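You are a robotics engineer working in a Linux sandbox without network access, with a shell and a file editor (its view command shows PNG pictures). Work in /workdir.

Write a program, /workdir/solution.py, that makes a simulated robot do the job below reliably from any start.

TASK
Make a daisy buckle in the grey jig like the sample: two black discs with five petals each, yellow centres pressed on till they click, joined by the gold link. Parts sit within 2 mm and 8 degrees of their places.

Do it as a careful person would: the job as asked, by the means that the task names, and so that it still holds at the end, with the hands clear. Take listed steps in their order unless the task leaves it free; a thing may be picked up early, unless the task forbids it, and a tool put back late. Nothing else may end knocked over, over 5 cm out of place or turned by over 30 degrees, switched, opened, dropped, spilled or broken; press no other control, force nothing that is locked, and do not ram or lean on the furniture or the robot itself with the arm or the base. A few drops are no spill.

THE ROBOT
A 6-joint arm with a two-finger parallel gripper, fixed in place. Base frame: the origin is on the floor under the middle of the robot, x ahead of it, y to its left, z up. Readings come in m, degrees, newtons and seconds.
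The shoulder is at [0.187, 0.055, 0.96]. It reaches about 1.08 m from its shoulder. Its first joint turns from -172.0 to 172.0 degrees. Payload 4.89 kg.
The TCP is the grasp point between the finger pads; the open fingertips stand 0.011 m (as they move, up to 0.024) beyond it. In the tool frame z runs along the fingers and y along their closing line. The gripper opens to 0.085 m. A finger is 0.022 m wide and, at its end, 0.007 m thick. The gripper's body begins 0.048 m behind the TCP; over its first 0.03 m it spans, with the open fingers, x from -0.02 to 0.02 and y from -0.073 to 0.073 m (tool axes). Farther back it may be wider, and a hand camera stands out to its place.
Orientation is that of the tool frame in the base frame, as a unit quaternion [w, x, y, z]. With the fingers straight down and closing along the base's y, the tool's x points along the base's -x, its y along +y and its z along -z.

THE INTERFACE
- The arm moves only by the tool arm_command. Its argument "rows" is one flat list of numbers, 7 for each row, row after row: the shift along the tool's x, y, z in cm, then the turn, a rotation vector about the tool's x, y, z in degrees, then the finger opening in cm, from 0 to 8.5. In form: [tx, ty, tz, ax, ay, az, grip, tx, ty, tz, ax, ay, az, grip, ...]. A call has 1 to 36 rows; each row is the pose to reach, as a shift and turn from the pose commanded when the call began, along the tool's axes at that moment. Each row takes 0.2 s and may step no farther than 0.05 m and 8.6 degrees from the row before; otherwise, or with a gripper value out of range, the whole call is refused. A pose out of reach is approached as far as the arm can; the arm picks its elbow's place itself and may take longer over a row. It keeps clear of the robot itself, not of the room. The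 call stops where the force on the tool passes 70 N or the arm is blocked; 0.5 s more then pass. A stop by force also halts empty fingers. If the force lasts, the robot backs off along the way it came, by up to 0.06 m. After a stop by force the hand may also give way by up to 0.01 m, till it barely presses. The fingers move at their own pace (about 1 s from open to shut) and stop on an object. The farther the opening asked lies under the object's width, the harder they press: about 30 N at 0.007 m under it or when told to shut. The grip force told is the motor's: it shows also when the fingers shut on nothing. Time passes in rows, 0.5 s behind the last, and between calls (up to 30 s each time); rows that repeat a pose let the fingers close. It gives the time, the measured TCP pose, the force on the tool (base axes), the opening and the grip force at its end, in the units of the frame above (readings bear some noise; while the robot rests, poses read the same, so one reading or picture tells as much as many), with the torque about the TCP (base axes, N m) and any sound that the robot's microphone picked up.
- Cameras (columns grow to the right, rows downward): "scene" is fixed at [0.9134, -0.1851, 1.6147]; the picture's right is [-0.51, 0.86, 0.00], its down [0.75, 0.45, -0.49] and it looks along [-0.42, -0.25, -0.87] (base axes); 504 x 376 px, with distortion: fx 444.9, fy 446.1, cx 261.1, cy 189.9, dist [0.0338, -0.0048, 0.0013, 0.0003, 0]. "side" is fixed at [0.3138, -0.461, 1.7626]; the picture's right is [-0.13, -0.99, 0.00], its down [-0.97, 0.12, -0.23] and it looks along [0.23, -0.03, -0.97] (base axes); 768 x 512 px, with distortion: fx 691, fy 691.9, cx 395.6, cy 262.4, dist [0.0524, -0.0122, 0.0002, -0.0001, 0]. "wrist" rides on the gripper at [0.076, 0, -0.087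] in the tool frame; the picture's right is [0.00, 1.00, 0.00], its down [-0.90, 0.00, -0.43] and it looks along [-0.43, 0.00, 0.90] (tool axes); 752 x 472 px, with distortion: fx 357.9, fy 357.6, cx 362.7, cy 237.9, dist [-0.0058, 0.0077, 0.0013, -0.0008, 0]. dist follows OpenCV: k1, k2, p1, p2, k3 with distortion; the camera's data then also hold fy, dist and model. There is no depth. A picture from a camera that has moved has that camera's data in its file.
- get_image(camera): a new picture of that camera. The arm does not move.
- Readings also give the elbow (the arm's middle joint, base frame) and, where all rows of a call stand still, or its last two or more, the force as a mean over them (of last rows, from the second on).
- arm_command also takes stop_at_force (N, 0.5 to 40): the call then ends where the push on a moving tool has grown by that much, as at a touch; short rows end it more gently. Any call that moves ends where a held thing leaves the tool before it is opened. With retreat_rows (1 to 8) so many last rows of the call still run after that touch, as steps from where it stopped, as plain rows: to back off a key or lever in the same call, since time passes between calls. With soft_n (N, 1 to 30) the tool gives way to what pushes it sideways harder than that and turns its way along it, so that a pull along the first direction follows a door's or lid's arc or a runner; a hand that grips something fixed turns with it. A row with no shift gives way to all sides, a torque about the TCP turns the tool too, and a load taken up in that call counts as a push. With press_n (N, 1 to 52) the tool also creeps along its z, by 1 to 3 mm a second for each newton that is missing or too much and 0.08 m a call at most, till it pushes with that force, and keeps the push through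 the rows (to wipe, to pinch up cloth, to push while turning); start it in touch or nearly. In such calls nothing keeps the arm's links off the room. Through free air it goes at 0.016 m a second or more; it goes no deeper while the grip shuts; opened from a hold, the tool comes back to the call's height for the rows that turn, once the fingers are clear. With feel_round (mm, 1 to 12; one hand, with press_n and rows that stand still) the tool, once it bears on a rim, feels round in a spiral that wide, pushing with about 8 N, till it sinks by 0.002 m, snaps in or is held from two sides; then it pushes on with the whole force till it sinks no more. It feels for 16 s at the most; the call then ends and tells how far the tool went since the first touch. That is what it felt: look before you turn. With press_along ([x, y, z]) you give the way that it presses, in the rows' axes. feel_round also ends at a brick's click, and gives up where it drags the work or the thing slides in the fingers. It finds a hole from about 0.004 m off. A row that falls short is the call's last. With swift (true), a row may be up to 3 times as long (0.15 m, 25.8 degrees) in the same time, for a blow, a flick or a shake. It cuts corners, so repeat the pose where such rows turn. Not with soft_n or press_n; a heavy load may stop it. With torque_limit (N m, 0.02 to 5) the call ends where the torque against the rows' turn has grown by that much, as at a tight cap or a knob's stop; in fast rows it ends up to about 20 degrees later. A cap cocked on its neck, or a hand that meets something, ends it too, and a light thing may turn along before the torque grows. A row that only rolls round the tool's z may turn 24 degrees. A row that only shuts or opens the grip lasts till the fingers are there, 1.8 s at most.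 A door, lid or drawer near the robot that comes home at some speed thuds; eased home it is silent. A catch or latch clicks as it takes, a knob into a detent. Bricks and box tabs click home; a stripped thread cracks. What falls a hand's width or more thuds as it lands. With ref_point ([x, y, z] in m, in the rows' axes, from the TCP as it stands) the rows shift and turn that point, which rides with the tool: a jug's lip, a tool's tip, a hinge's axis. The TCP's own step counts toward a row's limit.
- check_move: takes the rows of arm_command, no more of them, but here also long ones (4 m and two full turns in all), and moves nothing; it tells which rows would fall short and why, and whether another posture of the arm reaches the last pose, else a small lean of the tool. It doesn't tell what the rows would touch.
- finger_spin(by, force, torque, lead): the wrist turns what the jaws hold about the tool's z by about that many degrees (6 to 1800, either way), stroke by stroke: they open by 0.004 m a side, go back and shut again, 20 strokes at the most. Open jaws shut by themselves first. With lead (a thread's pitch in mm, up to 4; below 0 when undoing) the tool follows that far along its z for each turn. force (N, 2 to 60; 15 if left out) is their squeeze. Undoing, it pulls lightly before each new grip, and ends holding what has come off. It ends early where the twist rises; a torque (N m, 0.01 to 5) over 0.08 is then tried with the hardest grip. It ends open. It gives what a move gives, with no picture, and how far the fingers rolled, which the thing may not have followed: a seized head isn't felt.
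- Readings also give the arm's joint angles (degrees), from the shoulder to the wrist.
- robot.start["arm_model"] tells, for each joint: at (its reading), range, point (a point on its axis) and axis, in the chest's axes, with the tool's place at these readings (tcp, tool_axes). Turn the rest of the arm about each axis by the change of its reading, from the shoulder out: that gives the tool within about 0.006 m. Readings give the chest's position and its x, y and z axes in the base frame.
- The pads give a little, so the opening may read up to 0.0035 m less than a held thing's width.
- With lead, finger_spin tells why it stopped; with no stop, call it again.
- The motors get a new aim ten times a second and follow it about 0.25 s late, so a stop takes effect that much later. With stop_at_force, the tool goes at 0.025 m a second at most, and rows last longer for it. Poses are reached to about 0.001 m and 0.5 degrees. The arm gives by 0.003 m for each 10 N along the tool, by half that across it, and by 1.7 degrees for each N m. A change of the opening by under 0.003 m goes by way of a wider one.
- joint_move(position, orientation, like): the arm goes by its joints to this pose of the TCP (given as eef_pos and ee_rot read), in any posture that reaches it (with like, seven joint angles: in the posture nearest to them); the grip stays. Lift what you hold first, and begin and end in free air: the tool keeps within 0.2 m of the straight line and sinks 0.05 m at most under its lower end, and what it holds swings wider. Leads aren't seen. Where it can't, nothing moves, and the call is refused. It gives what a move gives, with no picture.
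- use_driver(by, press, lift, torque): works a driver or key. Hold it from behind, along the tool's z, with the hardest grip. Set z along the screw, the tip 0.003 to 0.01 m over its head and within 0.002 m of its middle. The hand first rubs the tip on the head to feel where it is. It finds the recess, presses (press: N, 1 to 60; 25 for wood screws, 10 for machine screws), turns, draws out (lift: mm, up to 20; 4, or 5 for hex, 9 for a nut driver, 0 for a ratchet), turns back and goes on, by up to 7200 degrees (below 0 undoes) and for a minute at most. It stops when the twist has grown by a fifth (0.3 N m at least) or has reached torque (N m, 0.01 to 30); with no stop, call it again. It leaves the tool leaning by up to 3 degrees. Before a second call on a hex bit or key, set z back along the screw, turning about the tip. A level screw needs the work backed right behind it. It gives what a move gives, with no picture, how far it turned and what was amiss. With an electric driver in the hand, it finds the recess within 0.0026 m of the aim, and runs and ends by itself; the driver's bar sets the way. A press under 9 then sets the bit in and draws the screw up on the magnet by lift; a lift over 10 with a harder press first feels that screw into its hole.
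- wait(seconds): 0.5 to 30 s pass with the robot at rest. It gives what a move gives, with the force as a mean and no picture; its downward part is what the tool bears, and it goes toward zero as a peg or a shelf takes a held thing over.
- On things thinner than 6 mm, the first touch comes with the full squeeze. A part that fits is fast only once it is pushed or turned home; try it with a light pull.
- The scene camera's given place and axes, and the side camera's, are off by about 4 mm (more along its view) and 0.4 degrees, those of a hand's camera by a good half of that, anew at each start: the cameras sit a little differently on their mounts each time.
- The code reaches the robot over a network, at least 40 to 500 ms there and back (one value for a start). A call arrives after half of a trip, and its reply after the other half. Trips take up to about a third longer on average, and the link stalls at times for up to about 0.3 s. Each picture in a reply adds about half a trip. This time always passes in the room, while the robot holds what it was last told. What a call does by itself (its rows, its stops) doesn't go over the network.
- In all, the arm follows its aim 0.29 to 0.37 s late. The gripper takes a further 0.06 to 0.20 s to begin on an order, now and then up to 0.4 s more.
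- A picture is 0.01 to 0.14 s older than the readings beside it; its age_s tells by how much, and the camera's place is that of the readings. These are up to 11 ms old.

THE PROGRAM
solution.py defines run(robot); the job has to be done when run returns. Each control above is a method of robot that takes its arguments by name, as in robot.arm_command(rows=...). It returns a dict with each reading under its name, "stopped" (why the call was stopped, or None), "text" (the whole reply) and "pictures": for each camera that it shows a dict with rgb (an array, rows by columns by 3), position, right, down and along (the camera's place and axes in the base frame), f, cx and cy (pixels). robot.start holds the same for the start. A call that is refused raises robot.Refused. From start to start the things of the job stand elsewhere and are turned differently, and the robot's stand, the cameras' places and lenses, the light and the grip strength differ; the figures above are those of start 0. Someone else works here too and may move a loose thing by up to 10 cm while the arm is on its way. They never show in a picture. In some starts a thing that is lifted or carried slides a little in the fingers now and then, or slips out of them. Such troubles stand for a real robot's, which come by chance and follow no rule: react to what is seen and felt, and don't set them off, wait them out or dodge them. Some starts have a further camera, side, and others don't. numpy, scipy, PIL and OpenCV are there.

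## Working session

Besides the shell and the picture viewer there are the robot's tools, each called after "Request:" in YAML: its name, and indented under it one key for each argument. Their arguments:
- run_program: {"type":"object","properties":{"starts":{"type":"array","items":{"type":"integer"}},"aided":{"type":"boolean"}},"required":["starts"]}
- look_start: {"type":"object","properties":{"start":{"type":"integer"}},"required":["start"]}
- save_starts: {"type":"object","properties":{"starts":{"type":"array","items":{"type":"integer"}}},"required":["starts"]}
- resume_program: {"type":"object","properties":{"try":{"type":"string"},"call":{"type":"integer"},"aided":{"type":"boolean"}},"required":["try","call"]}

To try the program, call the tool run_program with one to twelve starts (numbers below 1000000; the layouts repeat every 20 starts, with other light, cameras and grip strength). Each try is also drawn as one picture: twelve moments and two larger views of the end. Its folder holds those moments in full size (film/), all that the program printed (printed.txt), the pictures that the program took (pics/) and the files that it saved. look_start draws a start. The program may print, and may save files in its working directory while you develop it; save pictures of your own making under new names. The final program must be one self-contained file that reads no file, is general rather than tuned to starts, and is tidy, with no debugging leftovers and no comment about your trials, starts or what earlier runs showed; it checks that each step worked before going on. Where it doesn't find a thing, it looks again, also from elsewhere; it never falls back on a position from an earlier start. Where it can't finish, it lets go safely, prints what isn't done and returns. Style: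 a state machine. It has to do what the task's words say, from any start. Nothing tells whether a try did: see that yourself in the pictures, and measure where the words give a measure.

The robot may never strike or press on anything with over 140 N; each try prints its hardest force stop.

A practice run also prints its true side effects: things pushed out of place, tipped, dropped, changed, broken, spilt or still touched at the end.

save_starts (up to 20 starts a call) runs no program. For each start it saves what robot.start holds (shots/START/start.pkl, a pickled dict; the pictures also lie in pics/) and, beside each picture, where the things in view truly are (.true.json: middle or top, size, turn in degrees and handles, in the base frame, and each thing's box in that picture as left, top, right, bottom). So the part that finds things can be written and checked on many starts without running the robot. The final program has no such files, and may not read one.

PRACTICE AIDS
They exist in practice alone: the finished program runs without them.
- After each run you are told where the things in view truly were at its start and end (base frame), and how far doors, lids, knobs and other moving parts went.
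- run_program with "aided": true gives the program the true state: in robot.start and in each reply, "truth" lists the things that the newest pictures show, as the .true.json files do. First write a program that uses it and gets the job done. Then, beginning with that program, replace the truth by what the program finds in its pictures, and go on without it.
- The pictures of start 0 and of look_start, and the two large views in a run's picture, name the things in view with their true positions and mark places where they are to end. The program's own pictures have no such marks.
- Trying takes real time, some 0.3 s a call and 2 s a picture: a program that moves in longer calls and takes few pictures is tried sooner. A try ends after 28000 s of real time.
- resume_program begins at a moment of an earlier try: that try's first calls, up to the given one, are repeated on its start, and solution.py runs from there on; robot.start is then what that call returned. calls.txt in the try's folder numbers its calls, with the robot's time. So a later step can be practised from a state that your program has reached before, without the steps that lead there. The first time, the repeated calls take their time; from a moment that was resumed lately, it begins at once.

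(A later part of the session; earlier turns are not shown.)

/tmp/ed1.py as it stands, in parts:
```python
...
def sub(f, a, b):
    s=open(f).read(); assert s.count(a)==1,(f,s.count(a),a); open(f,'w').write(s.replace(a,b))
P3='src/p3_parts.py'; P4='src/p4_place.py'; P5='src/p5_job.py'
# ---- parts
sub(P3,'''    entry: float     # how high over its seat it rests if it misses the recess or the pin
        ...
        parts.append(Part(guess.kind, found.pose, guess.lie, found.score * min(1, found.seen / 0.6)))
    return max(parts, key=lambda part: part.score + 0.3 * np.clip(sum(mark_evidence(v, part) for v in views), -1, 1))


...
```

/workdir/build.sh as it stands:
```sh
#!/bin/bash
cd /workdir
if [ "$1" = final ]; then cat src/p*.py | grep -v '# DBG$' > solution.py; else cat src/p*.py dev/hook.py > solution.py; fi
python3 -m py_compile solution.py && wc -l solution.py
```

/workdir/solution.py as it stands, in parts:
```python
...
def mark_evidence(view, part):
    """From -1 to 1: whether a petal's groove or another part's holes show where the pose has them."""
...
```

```bash
cd /workdir && cat src/p5_job.py; cat dev/hook.py
```

```text
# ---------------------------------------------------------------- the job

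SURVEYS = [(-90, -30, range(-270, 400, 110)),      # camera heading, line before the jig, stations along it
           (90, -10, range(-160, 520, 110)),
           (0, 20, range(-250, 500, 120)),
           (-60, -90, range(-250, 500, 120))]
FEELING = [(0, 0)] + [tuple(radius * heading(angle)[:2]) for radius, angles in
                      ((0.8, (0, 180, 90, 270)), (1.3, (45, 225, 135, 315)), (1.7, (0, 180, 90, 270)))
                      for angle in angles]
TRAVEL_HEIGHTS = (50, 70, 95, 130, 165)        # of the fingertips over the table
AIM_OFF = np.array([-0.4, 0.0, 0.0])           # the hand has to aim this much short of a seat as it is seen
SLANT_ERROR = 0.4       # a held part seems this much farther from the camera than it is
MOST_SETBACKS = 25
MOST_TRANSFERS = 60


class Job:
    """The state machine. Each state is a method that does one step, checks it and returns the next state."""

    def __init__(self, robot):
        self.arm = Arm(robot)
        self.fixed_cameras = [name for name in robot.start["pictures"] if name != "wrist"]
        self.refused = robot.Refused
        self.mount = np.zeros(6)
        self.offsets = []
        self.place = self.planner = None
        self.rough_jig = None
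        self.part = None          # the part in work
        self.transfer = None      # where it is going, while it is between the fingers
        self.touched = []         # the seats that have to be looked at again
        self.setbacks = self.transfers = self.surveys = 0

    def run(self):
        state = self.find_jig
        while state:
            debug(self, "STATE", state.__name__)  # DBG
            try:
                state = state()
            except (Setback, self.refused) as setback:
                print("Setback:", setback)
                self.setbacks += 1
                state = self.recover if self.setbacks <= MOST_SETBACKS else self.finish
                if self.setbacks > MOST_SETBACKS + 3:
                    return self.report()

    # ---- getting about

    def above(self, pose, height):
        """The pose raised till the fingertips are that high over the table, and drawn in to within reach."""
        lowest = pose(fingertips(self.arm.width))[:, 2].min()
        if lowest > TABLE + height - 6:
            return pose
        raised = pose.shifted((TABLE + height - lowest) * UP)
        inward = unit(at_height(self.arm.kinematics.points[0] - pose.p, 0))
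        nearer = (raised.shifted(step * inward) for step in (0, 4, 8, 16, 32, -16, -32, 64))
        return next((pose for pose in nearer if self.arm.reaches(pose)), raised)

    def is_clear(self, pose, height):
        """Whether the hand keeps that high over the table and off the clutter."""
        points = pose(hand_points(self.arm.width))
        if self.place is None:
            return points[:, 2].min() > TABLE + 80
        return points[:, 2].min() > TABLE + height and self.place.is_clear(points)

    def way_is_clear(self, start, end):
        ends = [self.arm.kinematics.solve(pose) for pose in (start, end)]
        if ends[0] is None or ends[1] is None:
            return False
        steps = 4 + int(np.abs(ends[1] - ends[0]).max() / 6 + spacing(start.p, end.p) / 20)
        return all(self.is_clear(self.arm.kinematics.forward(joints)[0], 39) for joints in np.linspace(*ends, steps))

    def rise(self, height=TRAVEL_HEIGHTS[0]):
        """Lift the hand straight out of the work, and on to that height."""
        arm = self.arm
        goal = self.above(arm.aim, height)
        if not arm.reaches(goal):
            arm.shift(goal.p - arm.aim.p, 20.0)
            return
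        if spacing(goal.p, arm.aim.p) > 1 and arm.reaches(arm.aim.shifted(20 * UP)):
            arm.move(arm.aim.shifted(20 * UP))
        if goal is not arm.aim:
            arm.move(goal)

    def travel(self, goal):
        """Go up, across and down, as low as the things on the table allow."""
        for height in TRAVEL_HEIGHTS if self.place else TRAVEL_HEIGHTS[-2:]:
            over_goal = self.above(goal, height)
            if self.way_is_clear(self.above(self.arm.aim, height), over_goal):
                break
        if height > 70 and self.place: debug(self, "travel at", height)  # DBG
        self.rise(height)
        if over_goal is not goal:
            self.arm.move(over_goal)
            if self.place and not self.is_clear(goal, 0):
                self.feel_way(goal)
        self.arm.move(goal)

    def feel_way(self, goal):
        """Go straight to the pose, slowly enough to stop at a touch."""
        self.arm.shift(goal.p - self.arm.aim.p, 4.0, stop_at_force=5.0)
        if self.arm.stopped:
            raise Setback("the hand came down on something")

    def view(self):
        """A picture from the hand, set in the frame of the arm's readings."""
        picture = dict(self.arm.picture())
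        self.offsets.append(np.array(picture["position"]) - self.arm.pose(CAMERA_AT) / 1000)
        picture["position"] = picture["position"] - np.median(self.offsets, axis=0)
        debug_view(self, picture)  # DBG
        return View(picture, self.mount, self.arm.width)

    def view_from(self, poses):
        """A picture from the first of these poses that the hand can take; else None."""
        for pose in poses:
            if self.is_clear(pose, 44) and self.arm.reaches(pose):
                self.travel(pose)
                return self.view()
        return None

    def look(self, point, yaws, leans, distance):
        """A picture with the point in its middle."""
        return self.view_from(
            Pose(point + 12 * heading(yaw) - R @ (CAMERA_AT + (distance + farther) * CAMERA_ALONG), R)
            for farther, lean, yaw in product((0, 12, 45, 95), leans, yaws) for R in [hand_down(yaw, lean)])

    def look_down(self, point):
        """A picture from straight above the point, in which no side walls blur the outlines."""
        yaws = self.outward(point) + np.array([0, -45, 45, -90, 90, -135, 135, 180])
        view = self.view_from(Pose(point + height * UP - R @ CAMERA_AT, R)
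                              for height, lean, yaw in product((170, 182, 215, 260), (15, 25, 7), yaws)
                              for R in [hand_down(yaw, lean)])
        view = view or self.look(point, yaws, (5, -5, -15, -25), 170)
        if view is None:
            raise Setback("the hand cannot come to where it has to look")
        return view

    def outward(self, point):
        return bearing(point - self.arm.kinematics.points[0])

    def overview(self, middle, number):
        yaw, line, stations = SURVEYS[number % len(SURVEYS)]
        self.arm.grip(0)
        views = [self.look(middle + (line, y, 0), (yaw, 0.7 * yaw), (20, 10, 0, -10, -20), 300) for y in stations]
        return [view for view in views if view]

    # ---- states

    def find_jig(self):
        """Find the jig roughly, with a fixed camera or else from above."""
        ahead = np.array([650.0, -350.0, TABLE])
        cameras = self.fixed_cameras + [None]
        camera = cameras[self.setbacks % len(cameras)]
        views = [View(self.arm.picture(camera))] if camera else self.overview(ahead, self.setbacks)
        self.rough_jig, clearness = Plan(ahead, (350, 450), 3.0).find_slab(views, JIG_HALF, JIG_TOP)
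        debug(self, "rough", self.rough_jig and self.rough_jig.p, clearness)  # DBG
        if clearness < 0.25:
            raise Setback("the jig does not show")
        return self.measure_jig

    def measure_jig(self):
        """Measure the jig from many sides, which also tells how the camera sits on the hand."""
        survey = self.overview(self.rough_jig.p, 0)
        plan = Plan(self.rough_jig.p, (260, 450), 3.0)
        jig, _ = plan.find_slab(survey, JIG_HALF, JIG_TOP)
        if jig is None:
            raise Setback("the jig is not where it seemed to be")
        self.arm.grip(85)
        out = self.outward(jig.p)
        close = [self.look(jig.p + JIG_TOP * UP, (yaw,), (lean, lean - 8, lean - 16), distance) for yaw, lean, distance in
                 ((out - 130, 10, 230), (-90, 25, 200), (-90, 0, 190), (out, -25, 190), (0, 0, 190), (70, 10, 190))]
        views = survey + [view for view in close if view]
        found = fit(JIG_EDGES, jig, views, reaches=(12, 9, 6, 4), mount=np.zeros(6))
        found = fit(JIG_EDGES, found.pose, views, reaches=(3, 2, 1.5), mount=found.mount)
        debug(self, "jig", found.pose.p, found.pose.yaw, found.score, found.mount, len(views))  # DBG
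        if found.score < 0.55:
            raise Setback("the jig's edges do not match")
        self.mount = found.mount
        tile, _ = plan.find_slab(survey, TILE_HALF, TILE_TOP)
        tile = tile and fit(TILE_EDGES, tile, survey, reaches=(6, 4, 2))
        debug(self, "tile", tile.pose.p, tile.pose.yaw, tile.score)  # DBG
        self.place = Workplace(found.pose, tile.pose if tile and tile.score > 0.35 else None)
        self.planner = Planner(self.arm, self.place)
        for view in views:
            self.place.carve(view)
        self.list_parts(survey)
        return self.choose

    def list_parts(self, views):
        place = self.place
        parts = place.search(views, Plan(place.jig.p + (-15, 65, 0), (205, 470), 1.5), 8)
        place.loose = [part for part in parts if not any(same_thing(part, other) for other in place.seated())]
        place.map_clutter()
        debug_parts(self)  # DBG

    def survey(self):
        """Look over the table again, each time from elsewhere."""
        self.surveys += 1
        views = self.overview(self.place.jig.p, self.surveys)
        for view in views:
            self.place.carve(view)
        self.list_parts(views)
        self.touched = self.place.discs
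        return self.check_jig

    def choose(self):
        """Decide what to do next: clear the jig of strays, press a centre home or fetch the next part."""
        place = self.place
        strays = [part for part in place.loose if place.on_jig(part.pose.p)]
        seat = next((seat for seat in place.seats if not seat.filled or seat.kind is CENTRE and not seat.clicked), None)
        if not (seat or strays):
            return self.finish
        if not strays and seat.filled:
            return self.press
        parts = strays or [part for part in place.loose if part.kind.tint == seat.kind.tint
                           and (part.kind is seat.kind or not part.sure)
                           and (self.surveys or part.score > 0.6 or not place.among_supplies(part.pose.p))]
        if not parts:
            return self.survey if self.surveys < 2 * len(SURVEYS) else self.finish
        self.part = max(parts, key=lambda part: part.score - 0.3 * place.among_supplies(part.pose.p))
        return self.inspect

    def inspect(self):
        """Look at the part from close above, and from its sides too if it lies on one."""
        place, point, tint = self.place, self.part.pose.p, self.part.kind.tint
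        place.loose = [part for part in place.loose if part is not self.part]
        self.arm.grip(68 if tint == BLACK else 22)
        view = self.look_down(point)
        part = identify(view, tint, point, place.floor)
        debug_part(self, f"inspect {place.shows(view, part)}", part, view)  # DBG
        if part.score < (0.65 if place.among_supplies(point) else 0.45) or not place.shows(view, part):
            return self.choose
        level = part.score > part.kind.plain or self.part.level
        if part.lie == "side" and level:
            sides = [self.look(part.pose.p, part.pose.yaw + 90 + turned + np.array([0, 25, -25]), (-14, -6, -22), 160)
                     for turned in side_turns(part.kind)]
            part = find_top(part, view, [side for side in sides if side])
            for other in sides: other and debug_part(self, "again", part, other)  # DBG
        part.sure, part.level = True, level
        place.loose = [other for other in place.loose if not same_thing(part, other)] + [part]
        place.map_clutter()
        self.part = part
        return self.pick if self.open_seats(part.kind) or place.on_jig(part.pose.p) else self.choose

    def open_seats(self, kind):
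        """The empty seats for this kind, if it is its turn."""
        empty = [seat for seat in self.place.seats if not seat.filled]
        return [seat for seat in empty if seat.kind is kind is empty[0].kind]

    def pick(self):
        """Take hold of the part, if it is still there, and lift it."""
        arm, part = self.arm, self.part
        self.transfers += 1
        if self.transfers > MOST_TRANSFERS:
            return self.finish
        self.place.loose = [other for other in self.place.loose if other is not part]
        transfer = self.planner.plan(part, self.open_seats(part.kind))
        grasp = transfer.grasp
        debug(self, "plan", "seat" if transfer.seat else "roll" if transfer.swings else "down", "lean", grasp.lean, "cost", grasp.cost, "w", grasp.width, grasp.opening, "yaw", bearing(-grasp.hand.R[:, 0]), "to", transfer.release.p, bearing(-transfer.release.R[:, 0]))  # DBG
        arm.grip(grasp.opening)
        self.travel(grasp.hand.shifted(25 * UP))
        view = self.view()
        still = fit(part.kind.shape, part.pose, [view], channels=part.kind.channels)
        debug_part(self, f"pre seen {still.seen:.2f} d {spacing(still.pose.p, part.pose.p):.2f} shows {self.place.shows(view, part)}", Part(part.kind, still.pose, part.lie, still.score), view)  # DBG
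        if still.score < 0.32 or spacing(still.pose.p, part.pose.p) > 3:
            raise Setback(f"the {part.kind.name} has gone from its place")
        self.feel_way(grasp.hand.shifted(2 * UP))
        arm.settle(grasp.hand)
        self.transfer = transfer
        arm.grip(grasp.shut)
        debug(self, "grip", arm.width, "want", grasp.width, "err", arm.pose.p - grasp.hand.p, arm.force)  # DBG
        if not self.holding():
            arm.grip(grasp.opening)
            self.transfer = None
            raise Setback(f"the fingers did not get hold of the {part.kind.name}")
        held = arm.pose.inverse() @ part.pose
        grasp.held = Pose(held.p * (1, 0, 1) + grasp.held.p * (0, 1, 0), held.R)
        if transfer.swings:
            return self.roll
        self.rise()
        self.check_grip()
        if transfer.seat and abs(arm.width - grasp.width) > 2.0:
            raise Setback(f"the {part.kind.name} sits askew in the fingers")
        return self.insert if transfer.seat else self.set_down

    def holding(self):
        return self.transfer is not None and self.arm.width > self.arm.opening + 2.5

    def check_grip(self):
        if not self.holding():
            raise Setback(f"the {self.part.kind.name} is not between the fingers")

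    def measure_grip(self):
        """See where the part sits between the fingers, and allow for a small slide or twist."""
        arm, kind, grasp = self.arm, self.part.kind, self.transfer.grasp
        expected = arm.pose @ grasp.held
        view = self.view()
        seen = fit(kind.shape, expected, [view], reaches=(6, 4, 2, 1.5), channels=kind.channels)
        twist = 0.0 if kind is CENTRE else wrap(seen.pose.yaw - expected.yaw)
        debug_part(self, f"hand seen {seen.seen:.2f} d {np.round((seen.pose.p - expected.p) @ arm.pose.R, 2)} yaw {twist:.1f} w {arm.width:.1f}", Part(kind, seen.pose, "upright", seen.score), view)  # DBG
        least = (0.7 if kind is PETAL else 0.4) - 0.08 * self.planner.failures
        if seen.score < least or spacing(seen.pose.p, expected.p) > 2.2 or abs(twist) > 8:
            raise Setback(f"the {kind.name} has slid in the fingers")
        if seen.score > 0.75:
            along = unit(at_height(arm.pose.R[:, 0], 0))
            slide = (seen.pose.p - expected.p) @ along + SLANT_ERROR
            grasp.held = arm.pose.inverse() @ Pose(expected.p + 0.8 * slide * along, rot("z", 0.7 * twist) @ expected.R)

    def insert(self):
        """Carry the part to its seat and feel it into place."""
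        arm, kind = self.arm, self.part.kind
        grasp, seat, goal = self.transfer.grasp, self.transfer.seat, self.transfer.target
        self.travel(self.transfer.release.shifted(14 * UP))
        self.check_grip()
        self.measure_grip()
        hand, start = self.transfer.release.shifted(AIM_OFF), kind.entry + 1.7
        arm.snapped = False
        for x, y in FEELING:
            arm.settle(hand.shifted(goal.R @ (x, y, start)))
            at = arm.pose(grasp.held.p) - goal.p  # DBG
            arm.lower(start - kind.sunk + 2.3)
            self.check_grip()
            debug(self, "feel", kind.name, np.round((x, y), 1), "from", at @ goal.R, "to", (arm.pose(grasp.held.p) - goal.p) @ goal.R, arm.stopped and 1)  # DBG
            if arm.snapped or arm.pose(grasp.held.p)[2] < goal.p[2] + kind.sunk:
                break
        else:
            raise Setback(f"the {kind.name} does not go into its place")
        arm.grip(grasp.width + (8 if kind is DISC else 4))
        seat.filled, seat.found, self.transfer = True, goal, None
        self.touched = {DISC: [seat], LINK: [seat] + seat.on}.get(kind, seat.on)
        self.surveys = self.planner.failures = 0
        self.rise()
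        return self.check_jig

    def let_go(self):
        """Lower the held part on to the table and open the fingers."""
        arm, grasp = self.arm, self.transfer.grasp
        self.check_grip()
        arm.lower(HOVER + 2)
        debug(self, "down", arm.stopped and 1, arm.pose.p - self.transfer.release.p, arm.width)  # DBG
        self.part = Part(self.part.kind, Pose.level(at_height(arm.pose(grasp.held.p), TABLE + 5), 0), level=True)
        arm.grip(min(arm.width + 9, 85))
        self.transfer = None

    def set_down(self):
        """Put the held part on a free spot of the table, and have another look at it there."""
        self.travel(self.transfer.release.shifted(HOVER * UP))
        self.let_go()
        self.rise()
        return self.inspect

    def roll(self):
        """Tip the held part over just above the table, and have another look at it."""
        arm, grasp, swings = self.arm, self.transfer.grasp, self.transfer.swings
        arm.shift((self.transfer.target.p[2] + HOVER - grasp.part.pose.p[2]) * UP)
        for R in swings:
            self.check_grip()
            arm.swing(R, grasp.held.p)
        self.let_go()
        arm.shift(30 * UP)
        arm.swing(swings[0], grasp.held.p)
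        return self.inspect

    def press(self):
        """Press a centre home with the shut fingertips, till it clicks."""
        arm, place = self.arm, self.place
        seat = next(seat for seat in place.seats if seat.kind is CENTRE and seat.filled and not seat.clicked)
        top = place.seat_pose(seat).p + 6.1 * UP
        hands = [Pose(top + finger_reach(0) * UP, hand_down(self.outward(top) + turned, lean))
                 for lean in (0, -5) for turned in (0, 45, -45)]
        hand = next((hand for hand in hands if self.planner.workable(hand)), hands[-1])
        arm.grip(0)
        for force in (15.0, 28.0):
            self.travel(hand.shifted(8 * UP))
            arm.snapped = False
            arm.lower(8 + 0.45 * force, force)
            high = arm.pose.p[2] - hand.p[2]
            debug(self, "press", high, arm.force, arm.stopped and 1, arm.snapped)  # DBG
            if arm.snapped:
                break
        self.rise()
        if high > 1.0:
            seat.filled = False
            raise Setback("a centre does not click home")
        seat.clicked, self.touched = True, seat.on
        return self.check_jig

    def sits(self, seat, view):
        """Whether the picture shows the seat's part sitting right; if so, notes where."""
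        kind, pose = seat.kind, self.place.seat_pose(seat)
        found = fit(SUNK_SHAPES.get(kind, kind.shape), seat.found if kind is DISC else pose, [view])
        turned = 0 if kind is CENTRE else abs(wrap(found.pose.yaw - pose.yaw))
        right = found.score > (0.6 if kind is PETAL else 0.4) and spacing(found.pose.p, pose.p) < 1.9 and turned < 8
        debug_seat(self, seat, found, pose, turned, view, right)  # DBG
        if right and found.seen > 0.9:
            seat.found = found.pose
        return right

    def check_jig(self):
        """See that the parts where the hand has worked sit right, and that nothing else lies on the jig."""
        place, views = self.place, []
        for site in self.touched:
            views.append(self.look_down(place.seat_pose(site).p))
            for seat in place.seats:
                if seat.filled and (seat is site or seat.on == [site]) and not self.sits(seat, views[-1]):
                    seat.filled = self.sits(seat, self.look_down(place.seat_pose(seat).p))
                    seat.clicked &= seat.filled
        strays = [part for part in place.search(views, Plan(place.jig.p, (100, 100), 1.5), 22)
                  if place.on_jig(part.pose.p) and not any(same_thing(part, other) for other in place.seated())]
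        for part in strays: debug_part(self, "stray", part, views[0])  # DBG
        place.loose = [part for part in place.loose if not place.on_jig(part.pose.p)] + strays
        return self.choose

    def recover(self):
        """After a setback: put down what is held, come clear and look again."""
        arm = self.arm
        if self.place is None:
            return self.find_jig
        self.planner.failures += 1
        arm.shift(12 * UP)
        self.rise()
        if self.transfer and not self.holding():
            arm.grip(0)      # a part that has twisted may still hang between the fingers
        if self.holding():
            self.transfer = self.planner.setting_down(self.transfer.grasp) or self.transfer
            return self.set_down
        self.transfer = None
        return self.survey

    def finish(self):
        """Let go of anything held and bring the hand clear of the work."""
        if self.holding():
            self.recover()()
        self.rise(170)
        self.arm.grip(85)
        return self.report

    def report(self):
        seats = self.place.seats if self.place else []
        missing = [seat.kind.name for seat in seats if not seat.filled or seat.kind is CENTRE and not seat.clicked]
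        if missing:
            print("Not done:", ", ".join(f"{missing.count(name)} x {name}" for name in dict.fromkeys(missing)))
        else:
            print("The buckle is assembled." if seats else "Not done: the jig was not found.")
        debug_end(self)  # DBG


def run(robot):
    Job(robot).run()


import json as _json
np.set_printoptions(precision=2, suppress=True, linewidth=200)
_VIEWS = []
_CROPS = []
_SEATS = []


def debug(job, *a):
    if _SEATS:
        print("  seats", " ".join(_SEATS)); _SEATS.clear()
    if a[0] == "STATE":
        job._state = a[1]
        if a[1] in ("choose", "inspect", "pick", "insert", "check_jig"): return
    print(f"[{len(_VIEWS)}]", *[f"{x:.2f}" if isinstance(x, (float, np.floating)) else x for x in a])


def debug_view(job, picture):
    _VIEWS.append(dict(pic={k: np.asarray(v).tolist() for k, v in picture.items() if k != "rgb"}, width=job.arm.width,
                       p=job.arm.pose.p.tolist(), R=job.arm.pose.R.tolist(), state=job._state, mount=job.mount.tolist()))
    _json.dump(_VIEWS, open("views.json", "w"))
    if len(_VIEWS) > 185:
        debug_end(job)
        raise RuntimeError("dev abort")


def _crop(view, shape, pose, text, size):
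    pts, n = shape.edges(pose, view)
    uv = view.project(pose(pts)); c = np.round(view.project(pose.p)); s = 160 / size
    im = cv2.getRectSubPix(np.uint8(np.clip(view.rgb, 0, 255)), (size, size), (float(c[0]), float(c[1])))
    im = cv2.resize(im, (160, 160), interpolation=cv2.INTER_CUBIC)
    for q, ok in zip((uv - c + size / 2) * s - 0.5, view.sees(uv)):
        if 0 <= q[0] < 159 and 0 <= q[1] < 159: im[int(round(q[1])), int(round(q[0]))] = (255, 0, 0) if ok else (0, 0, 255)
    cv2.putText(im, text, (2, 10), 0, 0.36, (0, 255, 0), 1)
    _CROPS.append(im)
    ims = _CROPS + [0 * im] * (-len(_CROPS) % 10)
    cv2.imwrite("crops.png", np.vstack([np.hstack(ims[i:i + 10]) for i in range(0, len(ims), 10)])[..., ::-1])


def debug_part(job, what, part, view):
    debug(job, what, part.kind.name, part.lie, part.score, (part.pose.p - job.place.jig.p), f"yaw {part.pose.yaw:.0f}", f"mark {mark_evidence(view, part):.1f}")
    _VIEWS[-1].setdefault("parts", []).append(dict(what=what, kind=part.kind.name, p=part.pose.p.tolist(), R=part.pose.R.tolist()))
    _crop(view, part.kind.shape, part.pose, f"{len(_VIEWS)} {what[:4]} {part.lie[:4]} {part.score:.2f}", 240 if part.kind is DISC else 80)


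def debug_parts(job):
    debug(job, "loose", [(p.kind.name[0], round(p.score, 2), *np.round(p.pose.p - job.place.jig.p)[:2].astype(int).tolist()) for p in job.place.loose])


def debug_seat(job, seat, found, pose, turned, view, right):
    _SEATS.append(f"{seat.kind.name[0]}{'' if right else '!!'}:{found.score:.2f}/{spacing(found.pose.p, pose.p):.1f}/{turned:.0f}")
    _VIEWS[-1].setdefault("seats", []).append(dict(kind=seat.kind.name, i=job.place.seats.index(seat), p=found.pose.p.tolist(), yaw=found.pose.yaw, gp=pose.p.tolist(), gyaw=pose.yaw, score=found.score, seen=found.seen))
    if not right:
        _crop(view, SUNK_SHAPES.get(seat.kind, seat.kind.shape), found.pose, f"{len(_VIEWS)} seat {found.score:.2f}", 200 if seat.kind is DISC else 80)


def debug_end(job):
    _json.dump(_VIEWS, open("views.json", "w"))
    print("END setbacks", job.setbacks, "transfers", job.transfers, "pictures", len(_VIEWS))
```

```bash
cd /workdir && ./build.sh && cat dev/t_identify.py && cat dev/brief.py && (time python3 dev/t_identify.py > /tmp/a.txt); tail -40 /tmp/a.txt
```

```text
1613 solution.py
import sys; sys.path.insert(0,'/workdir/dev')
from lib import *
rng=np.random.default_rng(0)
OUT=[]
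for d in dataset():
    L,m,b,J,T,ground=setup(d)
    for e in L:
        if e['name']!='inspect': continue
        t=e['t']; k=NAMES[t['name']]
        if not any(u['name']==t['name'] and np.linalg.norm(np.subtract(u['centre'],t['centre']))<0.002 for u in e['truth']): continue
        v=mkview(e,m,b); p=tpos(t); t0=time.time()
        q=identify(v,k.tint,p+np.r_[rng.uniform(-6,6,2),0],ground)
        OUT.append((k.name,q.score,*(q.pose.p-p)[:2],wrap(q.pose.yaw-t['yaw']),time.time()-t0,t['tilt']))
        if t['tilt'] or q.lie!='upright' or q.kind is not k: print(d[-7:],e['n'],k.name,t['tilt'],q.kind.name,q.lie,round(q.score,2),mark_evidence(v,q))
for k in KINDS:
    A=np.array([o[1:6] for o in OUT if o[0]==k.name and not o[6]]); print(k.name,len(A),np.percentile(abs(A),[0,5,50,95,100],axis=0).T)
import sys,re,glob
# compact log: one line per inspection;  usage: brief.py RUN [all]
def brief(run):
    out=[];cur='';last=''
    num=lambda s:[float(x) for x in re.findall(r'-?\d+\.?\d*',s)]
    for l in open(f'{run}/printed.txt'):
        l=l.rstrip()
        m=re.match(r'\[(\d+)\] (.*)',l); n,b=(m.group(1),m.group(2)) if m else ('',l)
        w=b.split()
        if b.startswith('inspect'):
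            out.append(cur); v=num(b[b.index('['):]); cur=f'{n}: {w[2][0]} {w[3][:4]} {w[4]} ({v[0]:.0f},{v[1]:.0f})y{v[3]:.0f}'+('' if w[1]=='True' else ' NOSHOW'); last=''
        elif b.startswith('again'):
            v=num(b[b.index('['):]); s=f' >{w[3]} y{v[3]:.0f} m'
            cur+=('' if s==last else s)+f'{v[4]:+.0f}'; last=s
        elif b.startswith('plan'): cur+=f' | {w[1]} l{w[3]} c{float(w[5]):.0f} w{float(w[7]):.0f}'
        elif b.startswith('pre '): cur+=f' pre {w[9]}/{w[4]}'
        elif b.startswith('grip'): cur+=' g'+w[1][:-1]
        elif b.startswith('hand'): v=num(b); cur+=f' hand {v[1]:.1f},{v[2]:.1f},{v[4]:.0f} s{v[6]:.2f} feel'
        elif b.startswith('feel'): cur+=f' {num(b[b.index(" to "):])[2]:.1f}'
        elif b.startswith('Setback'): cur+=' !!'+b[8:58]
        elif b.startswith('STATE survey'): cur+=' SURVEY'
        elif b.startswith('press'): cur+=' press '+w[1]+b[-9:]
        elif '!!' in b: cur+=' '+' '.join(x for x in w if '!!' in x)
        elif b.startswith(('stray','jig','END','Not done','Traceback')): cur+=' ['+b[:60]+']'
    out.append(cur)
    return out
def plain(l): return re.match(r'\d+: . upri \S+ \S+ \| seat l\S+ c[0-4] \S+ pre \S+ g\S+ hand \S+ s\S+ feel( \S+){1,4}( press \S+)?$',l) and '!!' not in l
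for run in sorted(glob.glob(f'/workdir/runs/{sys.argv[1]}*')):
    out=brief(run); print('==',run.split('/')[-1],len(out))
    print('\n'.join(l for l in out if len(sys.argv)>2 or not (plain(l) or l.startswith(' [jig') and len(l)<66)))
_start2 18 petal 39 petal upright 0.76 1.0
_start2 37 petal 33 petal upright 0.62 1.0
_start3 18 petal 180 petal flipped 0.96 0.0
_start5 16 petal 90 petal side 0.86 0.0
_start6 36 petal 32 petal upright 0.67 1.0
_start8 16 centre 180 centre flipped 0.85 1.0
_start9 37 petal 44 petal upright 0.55 1.0
start11 16 centre 90 centre side 0.83 0.0
start11 19 petal 34 petal upright 0.73 1.0
start13 18 centre 90 centre side 0.81 0.0
start13 35 petal 180 petal flipped 0.95 0.0
start13 38 petal 90 petal side 0.89 0.0
start14 18 petal 34 petal upright 0.7 1.0
start14 21 petal 90 petal side 0.88 0.0
start15 18 petal 90 petal side 0.87 0.0
start16 20 centre 90 centre side 0.78 0.0
start18 32 petal 90 petal side 0.88 0.0
start18 35 petal 90 petal side 0.84 0.0
disc 27 [[0.86 0.87 0.94 0.97 0.97]
 [0.02 0.04 0.18 0.67 0.75]
 [0.01 0.03 0.28 0.77 0.79]
 [0.03 0.03 0.23 1.24 1.5 ]
 [0.21 0.21 0.22 0.33 0.34]]
petal 115 [[0.91 0.93 0.95 0.97 0.97]
 [0.   0.04 0.26 0.76 0.89]
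 [0.   0.02 0.28 0.76 1.09]
 [0.   0.06 0.44 1.05 1.62]
 [0.25 0.25 0.27 0.39 0.42]]
centre 21 [[  0.63   0.85   0.96   0.99   0.99]
 [  0.     0.01   0.24   0.64   0.65]
 [  0.     0.     0.19   0.47   0.64]
 [ 13.52  16.62 101.32 170.3  177.87]
 [  0.32   0.33   0.36   0.42   0.51]]
link 14 [[  0.69   0.71   0.76   0.8    0.82]
 [  0.01   0.01   0.29   0.86   0.91]
 [  0.1    0.13   0.37   0.7    0.89]
 [  0.06   0.18 179.41 179.87 179.93]
 [  0.33   0.34   0.38   0.51   0.52]]
real	1m1.862s
user	1m1.868s
sys	0m0.257s
```

```bash
cd /workdir && python3 - <<'EOF'
exec(open('/tmp/ed1.py').read().split('# ---- parts')[0])
sub(P3, """    return max(parts, key=lambda part: part.score + 0.3 * np.clip(sum(mark_evidence(v, part) for v in views), -1, 1))
""", """    return max(parts, key=lambda part: part.score + 0.04 * (part.lie == "upright")
               + 0.3 * np.clip(sum(mark_evidence(view, part) for view in views), -1, 1))
""")
EOF
./build.sh && cp solution.py sol_020.py
```

```text
1614 solution.py
```

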